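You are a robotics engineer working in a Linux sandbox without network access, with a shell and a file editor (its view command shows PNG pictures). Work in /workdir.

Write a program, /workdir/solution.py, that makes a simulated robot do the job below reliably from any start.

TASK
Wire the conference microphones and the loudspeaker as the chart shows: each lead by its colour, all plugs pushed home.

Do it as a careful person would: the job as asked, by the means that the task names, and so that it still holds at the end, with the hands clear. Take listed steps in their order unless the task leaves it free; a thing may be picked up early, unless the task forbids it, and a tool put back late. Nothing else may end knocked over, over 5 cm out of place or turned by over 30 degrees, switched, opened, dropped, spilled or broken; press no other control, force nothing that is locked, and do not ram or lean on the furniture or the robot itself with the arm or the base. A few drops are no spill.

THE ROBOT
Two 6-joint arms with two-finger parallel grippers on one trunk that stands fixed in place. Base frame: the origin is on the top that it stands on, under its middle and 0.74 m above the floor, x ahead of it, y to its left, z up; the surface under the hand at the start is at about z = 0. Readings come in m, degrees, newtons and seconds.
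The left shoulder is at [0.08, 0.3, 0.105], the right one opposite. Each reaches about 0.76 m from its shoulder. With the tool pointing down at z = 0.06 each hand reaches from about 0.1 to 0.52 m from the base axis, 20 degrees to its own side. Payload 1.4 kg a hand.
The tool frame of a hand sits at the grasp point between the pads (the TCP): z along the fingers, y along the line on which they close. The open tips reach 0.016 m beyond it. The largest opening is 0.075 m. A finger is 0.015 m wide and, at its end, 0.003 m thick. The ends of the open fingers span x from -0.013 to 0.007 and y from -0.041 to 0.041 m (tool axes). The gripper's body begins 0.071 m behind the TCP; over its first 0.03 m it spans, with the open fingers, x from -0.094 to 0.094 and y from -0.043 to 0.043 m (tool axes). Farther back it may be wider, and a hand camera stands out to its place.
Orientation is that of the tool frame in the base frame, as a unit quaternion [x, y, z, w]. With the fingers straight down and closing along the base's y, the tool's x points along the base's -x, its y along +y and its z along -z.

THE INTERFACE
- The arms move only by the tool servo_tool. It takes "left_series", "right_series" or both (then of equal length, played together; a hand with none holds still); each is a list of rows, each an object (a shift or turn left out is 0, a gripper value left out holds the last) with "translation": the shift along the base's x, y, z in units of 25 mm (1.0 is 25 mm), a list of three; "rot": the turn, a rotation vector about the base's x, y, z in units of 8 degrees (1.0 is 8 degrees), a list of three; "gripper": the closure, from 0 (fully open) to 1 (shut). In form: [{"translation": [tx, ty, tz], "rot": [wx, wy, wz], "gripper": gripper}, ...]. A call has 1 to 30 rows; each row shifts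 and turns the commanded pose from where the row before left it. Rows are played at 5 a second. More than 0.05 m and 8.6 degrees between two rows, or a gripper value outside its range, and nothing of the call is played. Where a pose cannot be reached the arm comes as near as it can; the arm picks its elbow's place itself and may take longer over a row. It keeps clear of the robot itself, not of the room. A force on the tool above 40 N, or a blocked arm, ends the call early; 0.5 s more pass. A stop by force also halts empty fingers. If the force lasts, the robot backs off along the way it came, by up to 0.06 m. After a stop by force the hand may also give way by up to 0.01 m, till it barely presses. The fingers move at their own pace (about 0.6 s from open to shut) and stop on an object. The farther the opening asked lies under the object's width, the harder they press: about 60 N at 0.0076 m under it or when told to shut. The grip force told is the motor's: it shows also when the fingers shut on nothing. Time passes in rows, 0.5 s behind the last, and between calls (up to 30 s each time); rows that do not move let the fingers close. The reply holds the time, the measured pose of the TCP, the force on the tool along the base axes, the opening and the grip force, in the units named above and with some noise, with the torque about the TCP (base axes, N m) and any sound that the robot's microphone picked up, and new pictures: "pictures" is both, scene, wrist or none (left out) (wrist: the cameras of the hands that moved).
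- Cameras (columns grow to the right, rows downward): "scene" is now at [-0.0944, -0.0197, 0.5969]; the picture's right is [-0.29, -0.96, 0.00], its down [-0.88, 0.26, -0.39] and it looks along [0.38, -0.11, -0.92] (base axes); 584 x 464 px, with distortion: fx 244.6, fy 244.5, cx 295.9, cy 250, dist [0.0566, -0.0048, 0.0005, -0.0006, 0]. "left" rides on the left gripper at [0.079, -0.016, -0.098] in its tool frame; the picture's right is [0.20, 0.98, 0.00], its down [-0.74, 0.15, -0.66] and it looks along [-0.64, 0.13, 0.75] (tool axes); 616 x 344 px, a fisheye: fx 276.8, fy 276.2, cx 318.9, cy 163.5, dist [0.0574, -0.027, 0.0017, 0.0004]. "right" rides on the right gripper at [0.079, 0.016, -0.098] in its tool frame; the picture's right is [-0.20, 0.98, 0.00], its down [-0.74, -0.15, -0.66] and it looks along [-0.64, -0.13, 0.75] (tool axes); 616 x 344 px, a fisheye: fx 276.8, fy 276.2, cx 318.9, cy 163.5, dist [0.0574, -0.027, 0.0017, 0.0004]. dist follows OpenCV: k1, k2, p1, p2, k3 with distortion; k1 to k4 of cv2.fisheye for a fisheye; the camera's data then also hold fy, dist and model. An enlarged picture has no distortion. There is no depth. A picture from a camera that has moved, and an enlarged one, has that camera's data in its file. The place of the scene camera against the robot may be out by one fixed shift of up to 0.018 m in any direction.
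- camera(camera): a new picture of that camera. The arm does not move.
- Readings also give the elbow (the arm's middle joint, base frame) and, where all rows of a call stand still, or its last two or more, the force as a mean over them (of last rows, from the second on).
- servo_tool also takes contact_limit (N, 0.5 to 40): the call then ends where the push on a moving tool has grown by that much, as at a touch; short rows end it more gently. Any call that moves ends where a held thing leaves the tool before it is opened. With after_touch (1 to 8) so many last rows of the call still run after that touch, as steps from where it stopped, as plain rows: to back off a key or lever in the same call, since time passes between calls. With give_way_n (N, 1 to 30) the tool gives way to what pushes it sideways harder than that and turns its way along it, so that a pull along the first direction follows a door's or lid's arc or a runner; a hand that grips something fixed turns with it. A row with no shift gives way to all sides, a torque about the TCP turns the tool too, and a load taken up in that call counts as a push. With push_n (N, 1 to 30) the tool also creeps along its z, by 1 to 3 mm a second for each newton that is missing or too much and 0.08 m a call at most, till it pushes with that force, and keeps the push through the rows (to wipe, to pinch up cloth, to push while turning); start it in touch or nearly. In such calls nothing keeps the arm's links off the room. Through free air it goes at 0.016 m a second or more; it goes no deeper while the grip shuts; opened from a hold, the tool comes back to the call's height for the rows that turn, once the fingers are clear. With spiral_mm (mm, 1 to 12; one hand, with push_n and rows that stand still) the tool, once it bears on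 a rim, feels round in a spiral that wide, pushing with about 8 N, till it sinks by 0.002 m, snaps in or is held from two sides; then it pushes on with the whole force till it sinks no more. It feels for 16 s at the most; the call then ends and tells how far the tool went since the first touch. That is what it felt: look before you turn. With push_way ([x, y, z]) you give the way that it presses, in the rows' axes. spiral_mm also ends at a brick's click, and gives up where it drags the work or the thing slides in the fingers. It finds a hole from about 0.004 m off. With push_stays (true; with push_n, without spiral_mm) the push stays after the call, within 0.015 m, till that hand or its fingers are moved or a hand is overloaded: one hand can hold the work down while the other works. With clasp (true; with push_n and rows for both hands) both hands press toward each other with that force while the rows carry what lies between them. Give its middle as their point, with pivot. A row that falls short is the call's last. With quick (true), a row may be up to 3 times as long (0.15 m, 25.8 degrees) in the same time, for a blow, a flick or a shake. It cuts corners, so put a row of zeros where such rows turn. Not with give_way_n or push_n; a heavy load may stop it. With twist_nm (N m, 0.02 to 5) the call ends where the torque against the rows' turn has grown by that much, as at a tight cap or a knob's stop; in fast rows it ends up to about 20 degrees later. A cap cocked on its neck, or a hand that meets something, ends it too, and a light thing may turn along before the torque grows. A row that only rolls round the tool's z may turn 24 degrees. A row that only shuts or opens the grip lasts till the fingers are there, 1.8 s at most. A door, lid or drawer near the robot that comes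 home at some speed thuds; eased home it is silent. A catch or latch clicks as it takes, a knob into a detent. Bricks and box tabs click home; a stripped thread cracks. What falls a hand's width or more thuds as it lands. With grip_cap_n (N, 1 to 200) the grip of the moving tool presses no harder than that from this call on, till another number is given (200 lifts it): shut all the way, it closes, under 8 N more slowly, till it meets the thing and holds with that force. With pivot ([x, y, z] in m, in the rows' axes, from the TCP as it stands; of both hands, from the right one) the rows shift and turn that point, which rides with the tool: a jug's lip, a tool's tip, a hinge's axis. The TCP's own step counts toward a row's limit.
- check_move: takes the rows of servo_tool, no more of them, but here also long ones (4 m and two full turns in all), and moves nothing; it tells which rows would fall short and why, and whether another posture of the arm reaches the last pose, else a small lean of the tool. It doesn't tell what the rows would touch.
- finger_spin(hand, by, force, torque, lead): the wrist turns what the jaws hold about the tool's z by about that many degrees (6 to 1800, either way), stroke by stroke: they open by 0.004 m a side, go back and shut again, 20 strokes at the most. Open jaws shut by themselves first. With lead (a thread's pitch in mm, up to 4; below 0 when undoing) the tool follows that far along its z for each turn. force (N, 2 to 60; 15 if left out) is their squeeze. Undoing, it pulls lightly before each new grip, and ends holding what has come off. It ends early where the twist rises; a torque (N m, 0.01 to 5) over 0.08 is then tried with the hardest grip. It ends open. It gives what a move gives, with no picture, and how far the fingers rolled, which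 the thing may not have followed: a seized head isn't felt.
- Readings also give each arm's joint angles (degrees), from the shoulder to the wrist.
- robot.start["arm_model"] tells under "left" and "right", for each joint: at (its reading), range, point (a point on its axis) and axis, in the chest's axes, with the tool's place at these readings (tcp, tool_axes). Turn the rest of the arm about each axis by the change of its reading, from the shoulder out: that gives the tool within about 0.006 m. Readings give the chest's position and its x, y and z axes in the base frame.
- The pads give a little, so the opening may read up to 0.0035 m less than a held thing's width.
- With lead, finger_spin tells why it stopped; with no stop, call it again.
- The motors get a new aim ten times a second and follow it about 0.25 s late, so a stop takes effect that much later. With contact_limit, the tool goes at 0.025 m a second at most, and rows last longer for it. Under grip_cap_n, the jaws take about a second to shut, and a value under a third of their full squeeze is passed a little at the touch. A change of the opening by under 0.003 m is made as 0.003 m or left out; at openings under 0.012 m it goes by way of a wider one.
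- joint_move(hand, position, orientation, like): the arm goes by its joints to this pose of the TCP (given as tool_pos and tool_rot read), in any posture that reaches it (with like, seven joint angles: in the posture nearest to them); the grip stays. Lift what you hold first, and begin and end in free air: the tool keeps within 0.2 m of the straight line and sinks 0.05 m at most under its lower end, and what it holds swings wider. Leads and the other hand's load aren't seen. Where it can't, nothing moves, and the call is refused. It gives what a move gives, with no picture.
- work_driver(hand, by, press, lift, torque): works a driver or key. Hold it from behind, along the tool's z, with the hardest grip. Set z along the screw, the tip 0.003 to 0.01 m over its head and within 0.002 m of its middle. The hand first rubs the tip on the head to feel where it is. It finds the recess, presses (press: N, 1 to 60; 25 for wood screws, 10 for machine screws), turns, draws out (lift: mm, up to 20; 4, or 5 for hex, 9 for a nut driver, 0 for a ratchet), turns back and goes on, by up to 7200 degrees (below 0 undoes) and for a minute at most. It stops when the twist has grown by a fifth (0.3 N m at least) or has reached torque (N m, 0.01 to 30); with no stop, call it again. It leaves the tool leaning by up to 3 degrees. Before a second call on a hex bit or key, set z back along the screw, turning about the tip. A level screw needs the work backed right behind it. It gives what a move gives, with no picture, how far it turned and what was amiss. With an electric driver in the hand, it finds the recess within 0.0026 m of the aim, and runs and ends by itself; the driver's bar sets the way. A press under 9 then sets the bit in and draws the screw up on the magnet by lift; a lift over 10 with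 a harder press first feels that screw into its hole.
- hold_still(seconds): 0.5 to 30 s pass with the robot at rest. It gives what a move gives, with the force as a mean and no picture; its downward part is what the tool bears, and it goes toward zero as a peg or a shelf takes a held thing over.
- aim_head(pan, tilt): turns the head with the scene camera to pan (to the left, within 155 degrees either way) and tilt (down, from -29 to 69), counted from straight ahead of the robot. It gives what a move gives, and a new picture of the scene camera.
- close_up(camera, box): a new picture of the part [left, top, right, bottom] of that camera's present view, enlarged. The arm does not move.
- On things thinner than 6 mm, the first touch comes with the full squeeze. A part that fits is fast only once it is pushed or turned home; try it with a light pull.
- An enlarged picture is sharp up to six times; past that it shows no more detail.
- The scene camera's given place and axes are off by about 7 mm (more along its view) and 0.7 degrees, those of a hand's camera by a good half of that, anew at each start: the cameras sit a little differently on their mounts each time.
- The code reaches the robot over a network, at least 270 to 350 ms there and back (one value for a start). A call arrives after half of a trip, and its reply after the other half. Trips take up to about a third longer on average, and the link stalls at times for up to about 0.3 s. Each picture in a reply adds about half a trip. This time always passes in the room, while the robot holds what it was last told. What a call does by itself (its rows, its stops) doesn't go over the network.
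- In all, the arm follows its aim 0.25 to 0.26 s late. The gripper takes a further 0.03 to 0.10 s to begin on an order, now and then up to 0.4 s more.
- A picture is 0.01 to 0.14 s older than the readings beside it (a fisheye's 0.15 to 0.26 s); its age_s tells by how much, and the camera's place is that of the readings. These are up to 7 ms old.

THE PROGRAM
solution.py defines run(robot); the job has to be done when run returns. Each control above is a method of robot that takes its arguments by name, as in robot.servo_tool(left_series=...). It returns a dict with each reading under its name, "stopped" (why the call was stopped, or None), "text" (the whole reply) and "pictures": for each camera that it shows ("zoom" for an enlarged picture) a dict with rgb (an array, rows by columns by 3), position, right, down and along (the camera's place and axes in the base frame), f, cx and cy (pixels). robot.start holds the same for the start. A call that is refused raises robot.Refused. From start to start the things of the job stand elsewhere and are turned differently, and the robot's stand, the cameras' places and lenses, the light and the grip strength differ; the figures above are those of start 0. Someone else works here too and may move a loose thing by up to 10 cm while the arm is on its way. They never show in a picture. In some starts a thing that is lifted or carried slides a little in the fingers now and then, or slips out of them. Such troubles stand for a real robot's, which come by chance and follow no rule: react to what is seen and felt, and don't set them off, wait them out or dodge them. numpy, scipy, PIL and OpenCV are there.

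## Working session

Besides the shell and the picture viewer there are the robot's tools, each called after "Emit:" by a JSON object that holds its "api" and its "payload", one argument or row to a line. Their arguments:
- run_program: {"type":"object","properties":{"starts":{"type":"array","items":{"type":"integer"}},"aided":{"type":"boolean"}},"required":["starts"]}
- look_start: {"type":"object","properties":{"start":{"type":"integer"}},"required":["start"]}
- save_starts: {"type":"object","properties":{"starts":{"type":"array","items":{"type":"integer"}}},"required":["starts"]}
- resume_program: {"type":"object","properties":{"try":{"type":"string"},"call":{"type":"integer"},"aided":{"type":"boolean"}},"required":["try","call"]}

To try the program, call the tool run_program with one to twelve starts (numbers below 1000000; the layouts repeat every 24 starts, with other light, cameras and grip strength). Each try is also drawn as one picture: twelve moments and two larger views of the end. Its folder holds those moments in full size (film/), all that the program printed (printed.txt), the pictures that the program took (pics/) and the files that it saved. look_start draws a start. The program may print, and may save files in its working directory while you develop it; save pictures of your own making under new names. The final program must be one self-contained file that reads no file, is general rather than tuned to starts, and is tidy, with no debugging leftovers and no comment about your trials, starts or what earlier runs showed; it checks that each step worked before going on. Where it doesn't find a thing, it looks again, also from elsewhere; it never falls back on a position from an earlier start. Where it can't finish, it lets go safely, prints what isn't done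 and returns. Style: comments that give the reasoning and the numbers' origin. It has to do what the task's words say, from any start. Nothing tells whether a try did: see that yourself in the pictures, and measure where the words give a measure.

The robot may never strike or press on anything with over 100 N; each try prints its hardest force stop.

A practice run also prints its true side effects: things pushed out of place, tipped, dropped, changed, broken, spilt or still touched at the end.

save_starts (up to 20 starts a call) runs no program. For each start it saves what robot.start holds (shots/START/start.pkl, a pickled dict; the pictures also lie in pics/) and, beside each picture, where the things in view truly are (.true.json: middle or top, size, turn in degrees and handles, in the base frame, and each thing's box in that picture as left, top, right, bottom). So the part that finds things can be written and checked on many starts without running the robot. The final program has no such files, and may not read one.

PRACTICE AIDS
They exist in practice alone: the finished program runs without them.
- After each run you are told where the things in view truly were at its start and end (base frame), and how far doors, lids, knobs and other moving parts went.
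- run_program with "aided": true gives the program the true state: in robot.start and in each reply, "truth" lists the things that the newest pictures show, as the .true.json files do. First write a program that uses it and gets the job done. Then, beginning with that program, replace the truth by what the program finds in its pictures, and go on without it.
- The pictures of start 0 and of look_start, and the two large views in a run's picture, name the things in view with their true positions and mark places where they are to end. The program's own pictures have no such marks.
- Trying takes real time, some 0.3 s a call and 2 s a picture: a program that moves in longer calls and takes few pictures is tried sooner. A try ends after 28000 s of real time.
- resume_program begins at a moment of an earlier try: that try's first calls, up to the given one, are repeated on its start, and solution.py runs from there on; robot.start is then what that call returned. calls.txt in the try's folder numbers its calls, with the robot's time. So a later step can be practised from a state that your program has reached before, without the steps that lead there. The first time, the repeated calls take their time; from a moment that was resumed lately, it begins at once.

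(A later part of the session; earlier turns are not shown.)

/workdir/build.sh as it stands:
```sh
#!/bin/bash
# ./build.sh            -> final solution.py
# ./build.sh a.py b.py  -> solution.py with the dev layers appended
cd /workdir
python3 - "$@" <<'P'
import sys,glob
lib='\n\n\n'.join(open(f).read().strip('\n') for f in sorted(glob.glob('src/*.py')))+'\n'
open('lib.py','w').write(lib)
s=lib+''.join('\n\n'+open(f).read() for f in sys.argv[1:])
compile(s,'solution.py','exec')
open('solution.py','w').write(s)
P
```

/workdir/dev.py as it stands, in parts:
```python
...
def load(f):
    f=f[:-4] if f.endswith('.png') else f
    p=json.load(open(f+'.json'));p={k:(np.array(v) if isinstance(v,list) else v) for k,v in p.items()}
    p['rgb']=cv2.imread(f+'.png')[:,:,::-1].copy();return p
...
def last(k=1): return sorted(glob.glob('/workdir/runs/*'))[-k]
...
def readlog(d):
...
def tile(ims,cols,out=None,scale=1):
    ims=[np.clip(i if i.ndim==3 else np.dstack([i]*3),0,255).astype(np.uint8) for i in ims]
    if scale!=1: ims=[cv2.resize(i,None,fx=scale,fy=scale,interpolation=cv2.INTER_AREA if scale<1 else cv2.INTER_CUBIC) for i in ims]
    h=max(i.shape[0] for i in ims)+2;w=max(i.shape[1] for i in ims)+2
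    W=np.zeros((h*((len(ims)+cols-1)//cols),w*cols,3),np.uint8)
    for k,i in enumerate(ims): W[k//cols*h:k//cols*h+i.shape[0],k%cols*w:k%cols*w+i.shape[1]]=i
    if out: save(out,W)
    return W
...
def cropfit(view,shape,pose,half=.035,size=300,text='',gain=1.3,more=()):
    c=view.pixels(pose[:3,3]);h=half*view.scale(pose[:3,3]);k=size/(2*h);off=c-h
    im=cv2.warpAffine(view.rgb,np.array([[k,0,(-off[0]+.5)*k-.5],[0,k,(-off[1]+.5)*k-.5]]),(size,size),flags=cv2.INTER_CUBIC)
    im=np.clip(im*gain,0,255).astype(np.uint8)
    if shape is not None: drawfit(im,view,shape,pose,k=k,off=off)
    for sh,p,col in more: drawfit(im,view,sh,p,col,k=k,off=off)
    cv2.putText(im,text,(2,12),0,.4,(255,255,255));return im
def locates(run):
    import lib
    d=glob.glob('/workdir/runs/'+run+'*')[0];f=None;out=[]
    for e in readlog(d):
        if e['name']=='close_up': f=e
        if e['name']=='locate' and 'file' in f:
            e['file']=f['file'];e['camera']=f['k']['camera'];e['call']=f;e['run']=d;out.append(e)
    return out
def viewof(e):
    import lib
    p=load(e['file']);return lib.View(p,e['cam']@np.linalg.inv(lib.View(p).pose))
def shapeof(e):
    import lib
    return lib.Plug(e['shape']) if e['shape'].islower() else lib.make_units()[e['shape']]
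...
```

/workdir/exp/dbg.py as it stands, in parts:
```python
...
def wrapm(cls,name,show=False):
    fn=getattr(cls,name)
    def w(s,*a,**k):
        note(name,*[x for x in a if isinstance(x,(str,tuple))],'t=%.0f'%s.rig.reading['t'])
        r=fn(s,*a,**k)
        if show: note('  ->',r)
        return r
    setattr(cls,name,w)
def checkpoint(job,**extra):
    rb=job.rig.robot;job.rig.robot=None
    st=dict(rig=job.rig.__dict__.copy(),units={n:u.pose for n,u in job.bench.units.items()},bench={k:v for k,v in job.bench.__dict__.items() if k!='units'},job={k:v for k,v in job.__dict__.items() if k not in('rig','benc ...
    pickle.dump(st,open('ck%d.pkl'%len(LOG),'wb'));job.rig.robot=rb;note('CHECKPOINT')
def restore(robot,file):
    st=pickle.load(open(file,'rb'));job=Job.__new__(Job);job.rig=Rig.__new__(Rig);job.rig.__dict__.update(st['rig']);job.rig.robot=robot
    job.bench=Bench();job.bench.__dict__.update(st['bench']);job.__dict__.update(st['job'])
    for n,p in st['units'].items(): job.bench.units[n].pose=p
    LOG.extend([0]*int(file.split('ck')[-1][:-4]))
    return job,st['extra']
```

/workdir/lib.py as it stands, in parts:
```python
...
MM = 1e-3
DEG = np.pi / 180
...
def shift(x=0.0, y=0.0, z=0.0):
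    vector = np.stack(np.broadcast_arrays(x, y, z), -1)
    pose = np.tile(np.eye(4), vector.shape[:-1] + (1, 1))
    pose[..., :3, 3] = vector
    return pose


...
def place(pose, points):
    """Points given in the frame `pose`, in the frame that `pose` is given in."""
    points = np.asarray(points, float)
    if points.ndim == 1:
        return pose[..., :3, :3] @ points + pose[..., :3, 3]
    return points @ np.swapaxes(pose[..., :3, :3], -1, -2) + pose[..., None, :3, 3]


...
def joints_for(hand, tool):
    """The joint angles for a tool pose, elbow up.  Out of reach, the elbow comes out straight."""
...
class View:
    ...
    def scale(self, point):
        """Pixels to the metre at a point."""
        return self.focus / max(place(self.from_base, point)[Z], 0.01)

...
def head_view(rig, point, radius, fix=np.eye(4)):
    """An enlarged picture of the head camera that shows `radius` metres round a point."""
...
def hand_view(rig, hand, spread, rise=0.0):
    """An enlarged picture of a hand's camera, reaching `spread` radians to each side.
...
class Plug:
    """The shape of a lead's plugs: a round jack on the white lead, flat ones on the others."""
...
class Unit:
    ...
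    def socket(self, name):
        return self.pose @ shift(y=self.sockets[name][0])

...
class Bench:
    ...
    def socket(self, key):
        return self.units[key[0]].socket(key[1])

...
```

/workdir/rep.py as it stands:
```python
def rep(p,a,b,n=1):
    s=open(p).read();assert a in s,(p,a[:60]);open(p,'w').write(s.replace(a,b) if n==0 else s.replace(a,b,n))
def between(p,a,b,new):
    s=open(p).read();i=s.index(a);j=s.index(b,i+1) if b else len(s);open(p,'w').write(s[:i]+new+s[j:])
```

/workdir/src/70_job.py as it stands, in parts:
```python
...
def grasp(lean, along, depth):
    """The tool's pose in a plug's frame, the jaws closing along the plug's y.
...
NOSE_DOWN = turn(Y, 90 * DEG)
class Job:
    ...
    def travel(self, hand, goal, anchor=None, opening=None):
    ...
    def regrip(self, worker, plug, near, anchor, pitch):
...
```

```bash
cd /workdir && cat src/70_job.py exp/dbg.py exp/e7.py
```

```text
# ------------------------------------------------------------------------------------------------
# The job
# ------------------------------------------------------------------------------------------------

def grasp(lean, along, depth):
    """The tool's pose in a plug's frame, the jaws closing along the plug's y.

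    At a `lean` of 0 the fingers come straight down on the lying plug, the camera over its cable;
    at 90 degrees they come from behind, at -90 from the front.  The point `along` the plug's axis
    lies `depth` behind the middle of the fingertips.
    """
    return shift(x=along) @ turn(Y, np.pi - lean) @ shift(z=depth - FINGERTIP[0, Z])


PLUG_RADIUS = 7.5 * MM
LEASH = 0.23
NOSE_DOWN = turn(Y, 90 * DEG)


class Job:
    def __init__(self, robot):
        self.rig = Rig(robot)
        self.bench = Bench()
        self.held = {}  # hand -> the pose of the plug that it holds, in its tool frame

    # -- getting ready ---------------------------------------------------------------------------

    def fold(self, hand):
        rig = self.rig
        tool, q = rig.tool(hand), rig.joints(hand)
        out = length(tool[:2, 3] - ARM_BASE[hand][:2])
        stops = [q, rest_joints(hand, q[0], out, min(tool[Z, 3] + 0.06, 0.3), 12 * DEG),
                 rest_joints(hand, q[0], out, 0.3, 40 * DEG), rest_joints(hand)]
        rig.follow(hand, np.vstack([joint_line(hand, a, b) for a, b in zip(stops, stops[1:])]))

    def calibrate(self, hand):
        rig = self.rig
        for pitch in (58, 72, 50, 85, 65):
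            posture = rest_joints(hand, out=0.24, height=0.37, pitch=pitch * DEG)
            rig.follow(hand, joint_line(hand, rig.joints(hand), posture), FULL_OPENING)
            backdrop = hand_view(rig, hand, 0.27, 0.07)
            sightings = []
            for opening in (0.04, 0.012):
                opening = rig.grip(hand, opening)
                view = hand_view(rig, hand, 0.27, 0.07)
                sightings.append((view, rig.tool(hand), opening, fingertip_pixels(view, backdrop)))
            rig.grip(hand, FULL_OPENING)
            fix = None if any(s[-1] is None for s in sightings) else fit_mount(sightings)
            if fix is not None:
                rig.mount[hand] = fix @ rig.mount[hand]
                rig.follow(hand, joint_line(hand, rig.joints(hand), rest_joints(hand)))
                return
        raise Setback(f"the {hand} camera does not show its fingertips")

    def survey(self):
        rig, bench = self.rig, self.bench
        rig.call("aim_head", pan=0, tilt=50)
        sightings = []
        for middle in itertools.product((0.5, 0.28, 0.7), (0, -0.3, 0.3), [UNIT_HEIGHT]):
            view = head_view(rig, middle, 0.22)
            sightings += sight_units(view, middle, 0.3, bench.units.values())
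            fits = best_sightings([s for s in sightings if s[1].support > 0.8])
            if len(fits) == len(bench.units):
                break
        else:
            raise Setback("not all units are in sight")
        error = UNIT_HEIGHT - np.median([fit.pose[Z, 3] for fit in fits.values()])
        for name, fit in fits.items():
            ray = fit.pose[:3, 3] - view.eye
            bench.units[name].pose = shift(*ray * (UNIT_HEIGHT - error - fit.pose[Z, 3]) / ray[Z]) @ fit.pose
        bench.correct(UP * error)

    def loose_plugs(self, plug, middle, radius):
        bench = self.bench
        view = head_view(self.rig, middle, radius, bench.head_fix)
        fits = []
        for spot in view.at_height(plug_spots(view, plug.colour, view.scale(middle)), PLUG_RADIUS):
            sight = np.linspace(spot, view.eye, 120)
            if min(box_distance(sight, *each).min() for each in bench.boxes()[:-1]) > 0:
                fit = fit_loose_plug(view, plug, spot)
                if fit.support > 0.6:
                    fits.append(fit)
        return fits

    # -- moving ----------------------------------------------------------------------------------

    def room(self, hand, q):
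        balls = self.rig.balls(hand, q)
        return np.minimum(self.bench.clearance(balls),
                          ball_clearance(balls, self.rig.balls(OTHER[hand])))

    def travel(self, hand, goal, anchor=None, opening=None):
        def room(q):
            if anchor is None:
                return self.room(hand, q)
            slack = LEASH + 0.05 - length(tool_pose(hand, q)[..., :3, 3] - anchor)
            return np.minimum(self.room(hand, q), slack)

        self.rig.follow(hand, plan_route(hand, self.rig.joints(hand), goal, room), opening)

    # -- gripping --------------------------------------------------------------------------------

    def look_at_plug(self, hand, plug, guess, reach):
        rig = self.rig
        spread = np.clip((reach + 0.03) / length(guess[:3, 3] - (rig.tool(hand) @ rig.mount[hand])[:3, 3]), 0.25, 0.45)
        view = hand_view(rig, hand, spread, 0.15)
        covers = rig.finger_solids(hand)
        fit = locate(view, plug, guess @ turn(X, np.array([0, -9, 9]) * DEG), (20, 20, 20, 5, 5, 5), reach, covers)
        if fit.support < 0.5:
            raise Setback(f"the {hand} camera does not show the {plug.colour} plug")
        return fit.pose

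    def close_in(self, hand, plug, pose, hold, opening):
        """Steer the open jaws round a plug, looking again after each move."""
        rig = self.rig
        for back, tolerance in ((0.02, 2.5 * MM), (0.0, 1.2 * MM)):
            for _ in range(4):
                rig.glide(hand, pose @ hold @ shift(z=-back), opening=opening)
                pose = self.look_at_plug(hand, plug, pose, 6 * MM)
                distance, angle = gap(rig.tool(hand), pose @ hold @ shift(z=-back))
                if distance < tolerance and angle < 3 * DEG:
                    break
        return pose

    def take(self, hand, plug, pose, widths):
        rig = self.rig
        held = inverse(rig.tool(hand)) @ pose
        width = rig.grip(hand, 0.0)
        if not widths[0] < width < widths[1]:
            raise Setback(f"the {hand} hand shut on {width / MM:.1f} mm")
        self.hold(hand, plug, held)
        return width

    def hold(self, hand, plug, held):
        self.held[hand] = held
        axis = place(held, grid(np.linspace(-0.03, plug.tip - 0.005, 7), 0, 0))
        self.rig.load[hand] = np.c_[axis, np.full(len(axis), PLUG_RADIUS)]

    def let_go(self, hand, back, opening=0.036):
        rig = self.rig
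        rig.grip(hand, opening)
        self.held.pop(hand, None)
        rig.load[hand] = np.zeros((0, 4))
        rig.glide(hand, rig.tool(hand) @ shift(z=-back))

    def pick(self, hand, plug, pose):
        rig = self.rig
        hold = grasp(20 * DEG, -2 * MM, 4 * MM)
        self.travel(hand, joints_for(hand, pose @ hold @ shift(z=-0.055)), opening=FULL_OPENING)
        seen = self.look_at_plug(hand, plug, pose, 0.035)
        seen = self.close_in(hand, plug, seen, hold, 0.032)
        self.bench.correct((seen - pose)[:3, 3] * [1, 1, 0])
        self.take(hand, plug, seen, (0.0125, 0.0175))
        rig.glide(hand, shift(z=0.05) @ rig.tool(hand))

    def plan_hand_over(self, worker, vice, final, rolls, near, anchor):
        helper = OTHER[worker]
        random = np.random.default_rng(0)
        count = 20000
        spots = near + random.uniform(-0.2, 0.2, (count, 3))
        spots[:, Z] = random.uniform(0.12, 0.2, count)
        tilts = random.normal(0, 12 * DEG, (2, count))
        first = (shift(*spots.T) @ turn(Z, random.uniform(-np.pi, np.pi, count))
                 @ turn(Y, tilts[0]) @ turn(X, tilts[1]))
        second = first @ turn(X, rolls)
        stages = [(worker, first @ inverse(self.held[worker]), 0.016), (helper, first @ vice, 0.03),
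                  (worker, second @ final, 0.03), (helper, second @ vice, 0.012)]
        stages += [(hand, pose @ shift(z=-0.05), 0.04) for hand, pose, _ in stages]
        joints = [joints_for(hand, pose) for hand, pose, _ in stages]
        limits = np.min([joint_room(q) for q in joints], 0)
        cost = (length(spots - near) / 0.1 + length(tilts.T) / (30 * DEG)
                + 2 * (1 - ramp(limits, 0, 15 * DEG)) + 3 * ramp(length(spots - anchor), 0.17, LEASH))
        cost[(limits < 5 * DEG) | (length(spots - anchor) > LEASH)] = np.inf
        best = np.argsort(cost)[:min(600, np.isfinite(cost).sum())]
        room = np.min([self.bench.clearance(arm_balls(hand, q[best], opening))
                       for (hand, _, opening), q in zip(stages, joints)], 0)
        cost = np.where(room > 0.012, cost[best] + 3 * (1 - ramp(room, 0.01, 0.035)), np.inf)
        if not np.isfinite(cost).any():
            raise Setback("there is no place where the hands can meet")
        return first[best[cost.argmin()]], second[best[cost.argmin()]]

    def regrip(self, worker, plug, near, anchor, pitch):
        rig, helper = self.rig, OTHER[worker]
        roll = 0 if plug.is_round else (90 if worker == "right" else -90) * DEG
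        vice = turn(X, np.pi) @ grasp(-90 * DEG, plug.face + 3 * MM if not plug.is_round else plug.face + 8 * MM, 0)
        final = turn(X, np.pi - roll) @ grasp(90 * DEG + pitch, 0, 6 * MM)
        first, second = self.plan_hand_over(worker, vice, final, roll, near, anchor)
        self.travel(worker, joints_for(worker, first @ inverse(self.held[worker])), anchor)
        self.pass_to(helper, plug, vice, (0.004, 0.0125))
        rig.glide(helper, second @ inverse(self.held[helper]))
        self.pass_to(worker, plug, final, (0.012, 0.0155))
        return final

    def pass_to(self, taker, plug, hold, widths):
        rig, giver = self.rig, OTHER[taker]
        pose = rig.tool(giver) @ self.held[giver]
        self.travel(taker, joints_for(taker, pose @ hold @ shift(z=-0.05)), opening=0.06)
        pose = self.look_at_plug(taker, plug, pose, 0.025)
        pose = self.close_in(taker, plug, pose, hold, 0.04)
        self.take(taker, plug, pose, widths)
        self.let_go(giver, 0.05)
import pickle,time
np.set_printoptions(precision=1,suppress=True,linewidth=200)
LOG=[]
_logf=None
def dump(e):
    global _logf
    if _logf is None: _logf=open('log.pkl','wb')
    pickle.dump(e,_logf);_logf.flush()
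def note(*a):
    with open('notes.txt','a') as f: print('[%d]'%len(LOG),*a,file=f)
_call=Rig.call
def _c(s,control,**k):
    r=_call(s,control,**k)
    e=dict(name=control,k=k,told={h:q.copy() for h,q in s.told.items()},r={a:b for a,b in s.reading.items() if a!='pictures'},pics=list(r['pictures']),mount=dict(s.mount),truth=r.get('truth'))
    LOG.append(control);e['n']=len(LOG);dump(e)
    known=('t','left_','right_','chest','head','stopped','text','pictures','truth')
    ex={a:b for a,b in r.items() if not (a in known or a.startswith(known[1:5]) or 'joints allow' in a or 'stops so far' in a)}
    if control=='servo_tool' and (ex or r['stopped']): note('EXTRA',r['stopped'],ex)
    return r
Rig.call=_c
_follow=Rig.follow
def _f(s,hand,path,*a,**k):
    q0=s.joints(hand);lag=s.lag[hand].copy()
    r=_follow(s,hand,path,*a,**k)
    dump(dict(name='follow',n=len(LOG),hand=hand,q0=q0,path=path,q1=s.joints(hand),lag=lag))
    return r
Rig.follow=_f
import os,sys,copy
_NP=[0]
def _draw(view,shape,pose,text,covers=(),half=.04,size=300):
    c=view.pixels(pose[:3,3]);h=half*view.scale(pose[:3,3])
    if isinstance(shape,Unit) or h>view.size[0]/2: c=view.size/2;h=view.size[0]/2
    k=size/(2*h);off=c-h
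    im=cv2.warpAffine(cv2.GaussianBlur(view.rgb,(0,0),max(.3,.3/k)),np.array([[k,0,(-off[0]+.5)*k-.5],[0,k,(-off[1]+.5)*k-.5]]),(size,size))
    im=np.clip(im*1.25,0,255).astype(np.uint8)
    P,n=shape.outline(view,pose);H=hidden(view,place(pose,P),covers)
    for p,hh in zip((view.pixels(place(pose,P))-off+.5)*k-.5,H):
        x,y=int(round(p[0])),int(round(p[1]))
        if 0<=x<size and 0<=y<size: im[y,x]=(255,0,255) if hh else (0,255,0)
    cv2.putText(im,text,(2,12),0,.45,(255,255,255))
    os.makedirs('f',exist_ok=True);_NP[0]+=1
    cv2.imwrite('fit_%03d_%d.jpg'%(len(LOG),_NP[0]),im[:,:,::-1],[cv2.IMWRITE_JPEG_QUALITY,95,cv2.IMWRITE_JPEG_SAMPLING_FACTOR,cv2.IMWRITE_JPEG_SAMPLING_FACTOR_444])
U6=np.repeat([MM,DEG],3)
_locate=locate
def locate(view,shape,guesses,doubt,reach,covers=(),*a,**k):
    f=_locate(view,shape,guesses,doubt,reach,covers,*a,**k)
    dump(dict(name='locate',n=len(LOG),shape=getattr(shape,'colour',None) or shape.name,guesses=guesses,doubt=doubt,reach=reach,covers=covers,cam=view.pose,pose=f.pose,support=f.support,by=sys._getframe(2).f_code.co_name))
    if view.eye[2]<.5:
        _draw(view,shape,f.pose,'%d %.2f'%(len(LOG),f.support),covers)
        note('  fit %.2f'%f.support,to_vector(inverse(guesses[0])@f.pose)/U6)
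    return f
def wrapm(cls,name,show=False):
    fn=getattr(cls,name)
    def w(s,*a,**k):
        note(name,*[x for x in a if isinstance(x,(str,tuple))],'t=%.0f'%s.rig.reading['t'])
        r=fn(s,*a,**k)
        if show: note('  ->',r)
        return r
    setattr(cls,name,w)
def checkpoint(job,**extra):
    rb=job.rig.robot;job.rig.robot=None
    st=dict(rig=job.rig.__dict__.copy(),units={n:u.pose for n,u in job.bench.units.items()},bench={k:v for k,v in job.bench.__dict__.items() if k!='units'},job={k:v for k,v in job.__dict__.items() if k not in('rig','bench')},extra=extra)
    pickle.dump(st,open('ck%d.pkl'%len(LOG),'wb'));job.rig.robot=rb;note('CHECKPOINT')
def restore(robot,file):
    st=pickle.load(open(file,'rb'));job=Job.__new__(Job);job.rig=Rig.__new__(Rig);job.rig.__dict__.update(st['rig']);job.rig.robot=robot
    job.bench=Bench();job.bench.__dict__.update(st['bench']);job.__dict__.update(st['job'])
    for n,p in st['units'].items(): job.bench.units[n].pose=p
    LOG.extend([0]*int(file.split('ck')[-1][:-4]))
    return job,st['extra']
for n in ('calibrate','survey','pick','regrip','pass_to','travel','let_go'): wrapm(Job,n)
wrapm(Job,'take',True)
def run(robot):
    job=Job(robot);rig=job.rig
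    for h in HANDS: job.fold(h);job.calibrate(h)
    job.survey()
    plug=Plug('blue');S=job.bench.socket(('CHAIR','OUT'))
    F=job.loose_plugs(plug,place(S,[-.13,-.04,-.04]),.15);F.sort(key=lambda f:-f.pose[1,3])
    note([(f.pose[:3,3]*1e3,f.support) for f in F])
    job.pick('right',plug,F[0].pose);checkpoint(job)
    final=job.regrip('right',plug,F[0].pose[:3,3]+[-.03,0,.1],F[1].pose[:3,3],35*DEG)
    S=job.bench.socket(('CHAIR','OUT'))
    T=S@shift(z=.026+.04)@NOSE_DOWN@grasp(125*DEG,0,6*MM)
    job.travel('right',joints_for('right',T));checkpoint(job)
    hand_view(rig,'right',.4,.15);head_view(rig,S[:3,3],.2)
```

```bash
cd /workdir && cat runs/017_start3/notes.txt | tail -50; cat dev.py fits.py refit.py; ls runs | tail -5
```

```text
[1] calibrate left t=4
[10] calibrate right t=17
[18] survey t=26
[22] [(array([308. , -89.7,   7.3]), np.float64(0.9371830705197709)), (array([ 308.4, -161.4,    7.2]), np.float64(0.969541885677825))]
[22] pick right t=28
[22] travel right t=28
[24]   fit 0.72 [  7.  -14.6 -10.6   3.3  -2.6   0.3]
[26]   fit 0.92 [-2.4  3.7  4.8  0.4  4.1 -1.1]
[28]   fit 0.85 [-0.1 -0.3 -0.7 -1.6 -1.2 -0.1]
[30]   fit 0.84 [ 1.2  0.3  0.1  2.   0.5 -0. ]
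[32]   fit 0.89 [-0.9  0.5  0.6  0.6  0.6  0.2]
[34]   fit 0.90 [-0.2  0.1  0.1  0.1  0.   0. ]
[36]   fit 0.89 [ 0.  -0.  -0.  -0.1  0.   0. ]
[36] take right (0.0125, 0.0175) t=50
[37]   -> 0.0162
[38] CHECKPOINT
[38] regrip right t=54
[38] travel right t=54
[39] pass_to left (0.004, 0.0125) t=59
[39] travel left t=59
[41]   fit 0.80 [-5.1 -1.4 23.8 -4.5  1.1 -0.3]
[43]   fit 0.81 [ 3.7  0.6 -2.1 -1.2  0.9  0.3]
[45]   fit 0.79 [0.2 0.3 0.1 0.4 0.  0. ]
[47]   fit 0.78 [ 0.5 -1.  -0.2 -0.4 -0.   0.3]
[49]   fit 0.79 [-4.6 -2.4  2.7  4.3 -2.6 -1.1]
[51]   fit 0.82 [ 1.   0.7 -1.7 -1.7  0.8  0.3]
[53]   fit 0.80 [ 1.5  0.  -0.2 -0.4  0.4  0.3]
[53] take left (0.004, 0.0125) t=78
import json,numpy as np,cv2,glob
def load(f):
    f=f[:-4] if f.endswith('.png') else f
    p=json.load(open(f+'.json'));p={k:(np.array(v) if isinstance(v,list) else v) for k,v in p.items()}
    p['rgb']=cv2.imread(f+'.png')[:,:,::-1].copy();return p
def proj(p,P):
    d=np.asarray(P)-p['position'];z=d@p['along']
    return np.stack([p['cx']+p['f']*(d@p['right'])/z,p['cy']+p['f']*(d@p['down'])/z],-1)
def rect(p,x0,x1,y0,y1,z,res):
    X,Y=np.meshgrid(np.arange(x1,x0,-res),np.arange(y1,y0,-res),indexing='ij')
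    uv=proj(p,np.stack([X,Y,0*X+z],-1)).astype(np.float32)
    return cv2.remap(p['rgb'],uv[...,0],uv[...,1],cv2.INTER_CUBIC)
def save(f,im): cv2.imwrite(f,im[:,:,::-1] if im.ndim==3 else im)
def last(k=1): return sorted(glob.glob('/workdir/runs/*'))[-k]
def plot(series,w=420,h=260,title='',dots=False):
    """series: list of (x,y)"""
    im=np.full((h,w,3),255,np.uint8);X=np.concatenate([np.ravel(s[0]) for s in series]);Y=np.concatenate([np.ravel(s[1]) for s in series])
    x0,x1,y0,y1=X.min(),X.max()+1e-9,Y.min(),Y.max()+1e-9
    C=[(200,0,0),(0,0,220),(0,150,0),(200,130,0),(150,0,150),(0,150,150)]
    for k,(x,y) in enumerate(series):
        P=np.stack([40+(np.array(x)-x0)/(x1-x0)*(w-50),h-20-(np.array(y)-y0)/(y1-y0)*(h-35)],1).astype(np.int32)
        if not dots: cv2.polylines(im,[P],False,C[k%6],1,cv2.LINE_AA)
        for p in P: cv2.circle(im,tuple(map(int,p)),1,C[k%6],-1)
    for t,p in ((f'{y1:.3g}',(0,20)),(f'{y0:.3g}',(0,h-20)),(f'{x0:.3g}',(35,h-5)),(f'{x1:.3g}',(w-45,h-5)),(title,(w//2-30,12))): cv2.putText(im,t,p,0,.4,(0,0,0))
    return im
import pickle,os
def readlog(d):
    out=[]
    with open(d+'/log.pkl','rb') as f:
        while True:
            try: out.append(pickle.load(f))
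            except EOFError: break
    zs=sorted(glob.glob(d+'/pics/*_zoom.png'),key=lambda f:int(os.path.basename(f).split('_')[0]))
    es=[e for e in out if e['name']=='close_up']
    for e,z in zip(es,zs[len(zs)-len(es):] if len(zs)>=len(es) else zs): e['file']=z
    return out
def toolof(e,h):
    from scipy.spatial.transform import Rotation
    T=np.eye(4);T[:3,3]=e['r'][h+'_tool_pos'];T[:3,:3]=Rotation.from_quat(e['r'][h+'_tool_rot']).as_matrix();return T
def tile(ims,cols,out=None,scale=1):
    ims=[np.clip(i if i.ndim==3 else np.dstack([i]*3),0,255).astype(np.uint8) for i in ims]
    if scale!=1: ims=[cv2.resize(i,None,fx=scale,fy=scale,interpolation=cv2.INTER_AREA if scale<1 else cv2.INTER_CUBIC) for i in ims]
    h=max(i.shape[0] for i in ims)+2;w=max(i.shape[1] for i in ims)+2
    W=np.zeros((h*((len(ims)+cols-1)//cols),w*cols,3),np.uint8)
    for k,i in enumerate(ims): W[k//cols*h:k//cols*h+i.shape[0],k%cols*w:k%cols*w+i.shape[1]]=i
    if out: save(out,W)
    return W
np.set_printoptions(precision=1,suppress=True,linewidth=200)
def drawfit(im,view,shape,pose,col=(0,255,0),k=1,off=(0,0)):
    import lib
    P,n=shape.outline(view,pose)
    for p in (view.pixels(lib.place(pose,P))-off+.5)*k-.5:
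        x,y=int(round(p[0])),int(round(p[1]))
        if 0<=x<im.shape[1] and 0<=y<im.shape[0]: im[y,x]=col
def cropfit(view,shape,pose,half=.035,size=300,text='',gain=1.3,more=()):
    c=view.pixels(pose[:3,3]);h=half*view.scale(pose[:3,3]);k=size/(2*h);off=c-h
    im=cv2.warpAffine(view.rgb,np.array([[k,0,(-off[0]+.5)*k-.5],[0,k,(-off[1]+.5)*k-.5]]),(size,size),flags=cv2.INTER_CUBIC)
    im=np.clip(im*gain,0,255).astype(np.uint8)
    if shape is not None: drawfit(im,view,shape,pose,k=k,off=off)
    for sh,p,col in more: drawfit(im,view,sh,p,col,k=k,off=off)
    cv2.putText(im,text,(2,12),0,.4,(255,255,255));return im
def locates(run):
    import lib
    d=glob.glob('/workdir/runs/'+run+'*')[0];f=None;out=[]
    for e in readlog(d):
        if e['name']=='close_up': f=e
        if e['name']=='locate' and 'file' in f:
            e['file']=f['file'];e['camera']=f['k']['camera'];e['call']=f;e['run']=d;out.append(e)
    return out
def viewof(e):
    import lib
    p=load(e['file']);return lib.View(p,e['cam']@np.linalg.inv(lib.View(p).pose))
def shapeof(e):
    import lib
    return lib.Plug(e['shape']) if e['shape'].islower() else lib.make_units()[e['shape']]
U6=np.repeat([1e-3,np.pi/180],3)
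import sys
from dev import *
d=glob.glob('/workdir/runs/'+sys.argv[1]+'*')[0];a,b=(int(sys.argv[2]),int(sys.argv[3])) if len(sys.argv)>2 else (0,1e9)
F=sorted(glob.glob(d+'/fit_*.jpg'),key=lambda f:[int(x) for x in os.path.basename(f)[4:-4].split('_')])
F=[f for f in F if a<=int(os.path.basename(f).split('_')[1])<=b]
sc=float(sys.argv[4]) if len(sys.argv)>4 else 1
tile([cv2.imread(f)[:,:,::-1] for f in F],min(len(F),int(5/sc)),'/workdir/v/a.png',sc)
import sys
from dev import *
from lib import *
a,b=(int(sys.argv[2]),int(sys.argv[3])) if len(sys.argv)>2 else (0,1e9)
ims=[]
for e in locates(sys.argv[1]):
    if e['camera']=='scene' or not a<=e['n']<=b: continue
    v=viewof(e);s=shapeof(e);f=locate(v,s,e['guesses'],e['doubt'],e['reach'],e['covers'])
    print(e['n'],e['by'],'%.2f -> %.2f'%(e['support'],f.support),to_vector(inverse(e['guesses'][0])@f.pose)/U6)
    ims.append(cropfit(v,s,f.pose,.04,300,'%d %.2f'%(e['n'],f.support)))
tile(ims,min(5,len(ims)),'v/a.png')
013_start8
014_start3
015_start3
016_start3
017_start3
```

View /workdir/v/a.png

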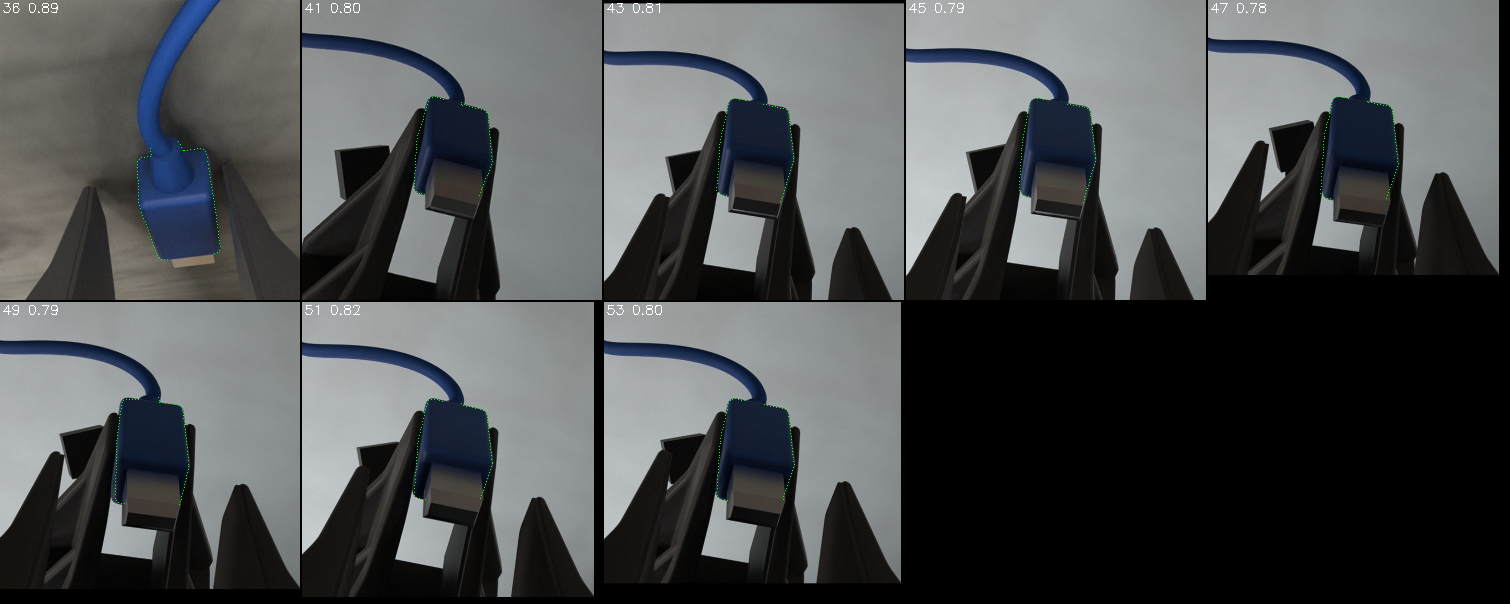

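View /workdir/start0/pics/000_scene.png

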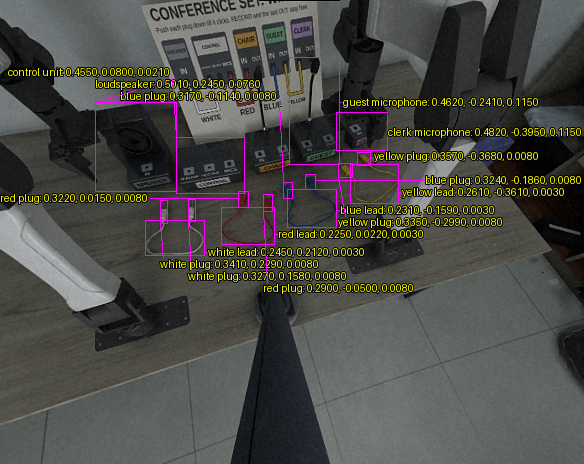

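```bash
cd /workdir && cat > big.py <<'E'
import sys
from dev import *
from lib import *
ns=[int(x) for x in sys.argv[2].split(',')]
half=float(sys.argv[3])*1e-3 if len(sys.argv)>3 else .024
size=int(sys.argv[4]) if len(sys.argv)>4 else 600
ims=[]
for e in locates(sys.argv[1]):
    if e['n'] in ns and e['camera']!='scene':
        v=viewof(e);s=shapeof(e);print(e['n'],v.size,v.focus,v.scale(e['pose'][:3,3])*1e-3,place(v.from_base,e['pose'][:3,3])*1e3)
        ims.append(cropfit(v,s,e['pose'],half,size,'%d %.2f'%(e['n'],e['support']),gain=1.7))
tile(ims,min(1500//size,len(ims)),'v/a.png')
E
python3 big.py 017 36,53 24 700
```

```text
36 [616 616] 1113.1 8.016120230857569 [  7.8  -8.1 138.9]
53 [616 616] 1154.9 7.410872725704074 [  2.4 -18.8 155.8]
```

View /workdir/v/a.png

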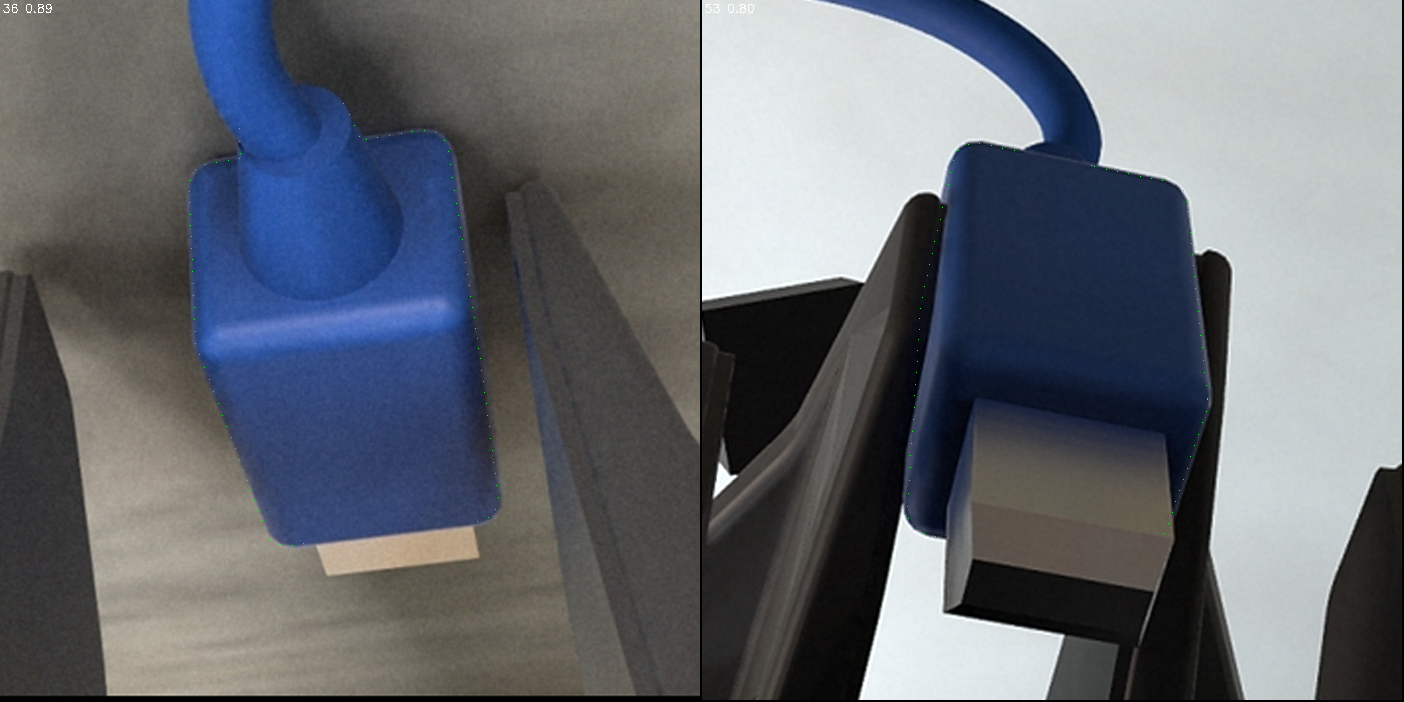

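```bash
cd /workdir && python3 - <<'E'
from rep import *
rep('src/70_job.py','plug.face + 3 * MM if','plug.face + 5.5 * MM if')
E
cat > exp/e8.py <<'E'
for n in ('calibrate','survey','pick','regrip','pass_to','travel','let_go'): wrapm(Job,n)
wrapm(Job,'take',True)
def run(robot):
    job,_=restore(robot,'/workdir/runs/017_start3/ck38.pkl');rig=job.rig
    plug=Plug('blue')
    final=job.regrip('right',plug,np.array([.278,-.09,.107]),np.array([.308,-.161,.007]),35*DEG)
    S=job.bench.socket(('CHAIR','OUT'))
    T=S@shift(z=.026+.04)@NOSE_DOWN@grasp(125*DEG,0,6*MM)
    job.travel('right',joints_for('right',T));checkpoint(job)
    hand_view(rig,'right',.4,.15);head_view(rig,S[:3,3],.2)
E
./build.sh exp/dbg.py exp/e8.py; cat runs/017_start3/calls.txt | sed -n 36,40p
```

```text
36 50.5 s close_up
37 52.1 s servo_tool
38 54.5 s servo_tool
39 58.9 s servo_tool
40 63.7 s servo_tool
```

Emit:
{"api": "resume_program", "payload": {
  "try": "017_start3",
  "call": 38
}}

```text
start 3: the program ran to its end; ended at 124 s after 40 calls; force stops 0; side effects: conf blue a is still touched; conf blue lead is still touched; picture: runs/018_start3/film.png
truly, at the start (base frame, m): white lead middle [0.186, 0.178, 0.003]; white plug middle [0.275, 0.218, 0.008], turned -87.0 degrees; white plug middle [0.278, 0.146, 0.008], turned -87.0 degrees; red lead middle [0.236, 0.019, 0.003]; red plug middle [0.309, 0.082, 0.008], turned -71.0 degrees; red plug middle [0.332, 0.014, 0.008], turned -71.0 degrees; blue lead middle [0.218, -0.132, 0.003]; blue plug middle [0.308, -0.095, 0.008], turned -90.0 degrees; blue plug middle [0.308, -0.167, 0.008], turned -90.0 degrees; yellow lead middle [0.233, -0.309, 0.003]; yellow plug middle [0.327, -0.286, 0.008], turned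 -99.0 degrees; yellow plug middle [0.317, -0.358, 0.008], turned -98.0 degrees; loudspeaker middle [0.518, 0.249, 0.076], turned -79.0 degrees; guest microphone middle [0.463, -0.25, 0.115], turned -90.0 degrees; clerk microphone middle [0.46, -0.389, 0.115], turned -88.0 degrees; control unit middle [0.463, 0.08, 0.021], turned -90.0 degrees
truly, at the end (base frame, m): white lead middle [0.186, 0.178, 0.003]; white plug middle [0.275, 0.218, 0.008], turned -87.0 degrees; white plug middle [0.278, 0.146, 0.008], turned -87.0 degrees; red lead middle [0.236, 0.019, 0.003]; red plug middle [0.309, 0.082, 0.008], turned -71.0 degrees; red plug middle [0.332, 0.014, 0.008], turned -71.0 degrees; blue lead middle [0.399, -0.171, 0.059]; blue plug middle [0.435, -0.135, 0.113], turned 2.0 degrees; blue plug middle [0.386, -0.287, 0.009], turned -170.0 degrees; yellow lead middle [0.233, -0.309, 0.003]; yellow plug middle [0.327, -0.287, 0.008], turned -98.0 degrees; yellow plug middle [0.317, -0.358, 0.008], turned -98.0 degrees; chair microphone middle [0.461, -0.099, 0.115], turned -90.0 degrees; guest microphone middle [0.463, -0.25, 0.115], turned -90.0 degrees; wiring chart middle [0.642, -0.08, 0.133], turned -90.0 degrees; control unit middle [0.463, 0.08, 0.021], turned -90.0 degrees
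```

```bash
cd /workdir && cat runs/018_start3/notes.txt; python3 fits.py 018 0 200; python3 - <<'E'
from dev import *
L=[e for e in readlog(last()) if e['name']=='close_up'][-2:]
tile([load(e['file'])['rgb'] for e in L],2,'v/b.png')
E
```

```text
[38] regrip right t=54
[38] travel right t=54
[39] pass_to left (0.004, 0.0125) t=59
[39] travel left t=59
[41]   fit 0.82 [-3.9 -0.4 23.8 -4.2  1.5 -0.2]
[43]   fit 0.79 [ 2.2  1.  -1.5 -0.5  0.5  0.1]
[45]   fit 0.77 [ 0.6 -0.3 -0.2 -0.8 -0.3  0.3]
[47]   fit 0.79 [ 0.2  0.1 -0.   0.7  0.4  0.1]
[49]   fit 0.79 [-0.1 -1.7 -0.   0.4 -0.8 -0.3]
[51]   fit 0.81 [ 0.5  1.3 -0.5 -1.5  0.8  0.3]
[51] take left (0.004, 0.0125) t=75
[52]   -> 0.0104
[52] let_go right t=77
[55] pass_to right (0.012, 0.0155) t=86
[55] travel right t=86
[58]   fit 0.95 [  0.4 -10.2   6.1   3.8   0.4   2.1]
[60]   fit 0.96 [ 0.7 -6.8  7.3  0.9  1.9 -0.9]
[62]   fit 0.94 [-2.6 -0.2  1.7  2.3  0.7  0.1]
[64]   fit 0.92 [ 1.5 -0.3 -0.7 -2.  -0.2  1.3]
[66]   fit 0.91 [-1.9 -1.2 -1.5  0.  -0.   0.4]
[68]   fit 0.91 [ 0.7  0.3 -0.6 -0.3  0.1 -0.8]
[70]   fit 0.92 [-1.   1.   0.1  3.2  0.1  2.4]
[72]   fit 0.88 [ 1.3 -0.6 -0.5 -1.5 -0.2 -0.5]
[72] take right (0.012, 0.0155) t=112
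[73]   -> 0.0144
[73] let_go left t=113
[75] travel right t=117
[76] CHECKPOINT
```

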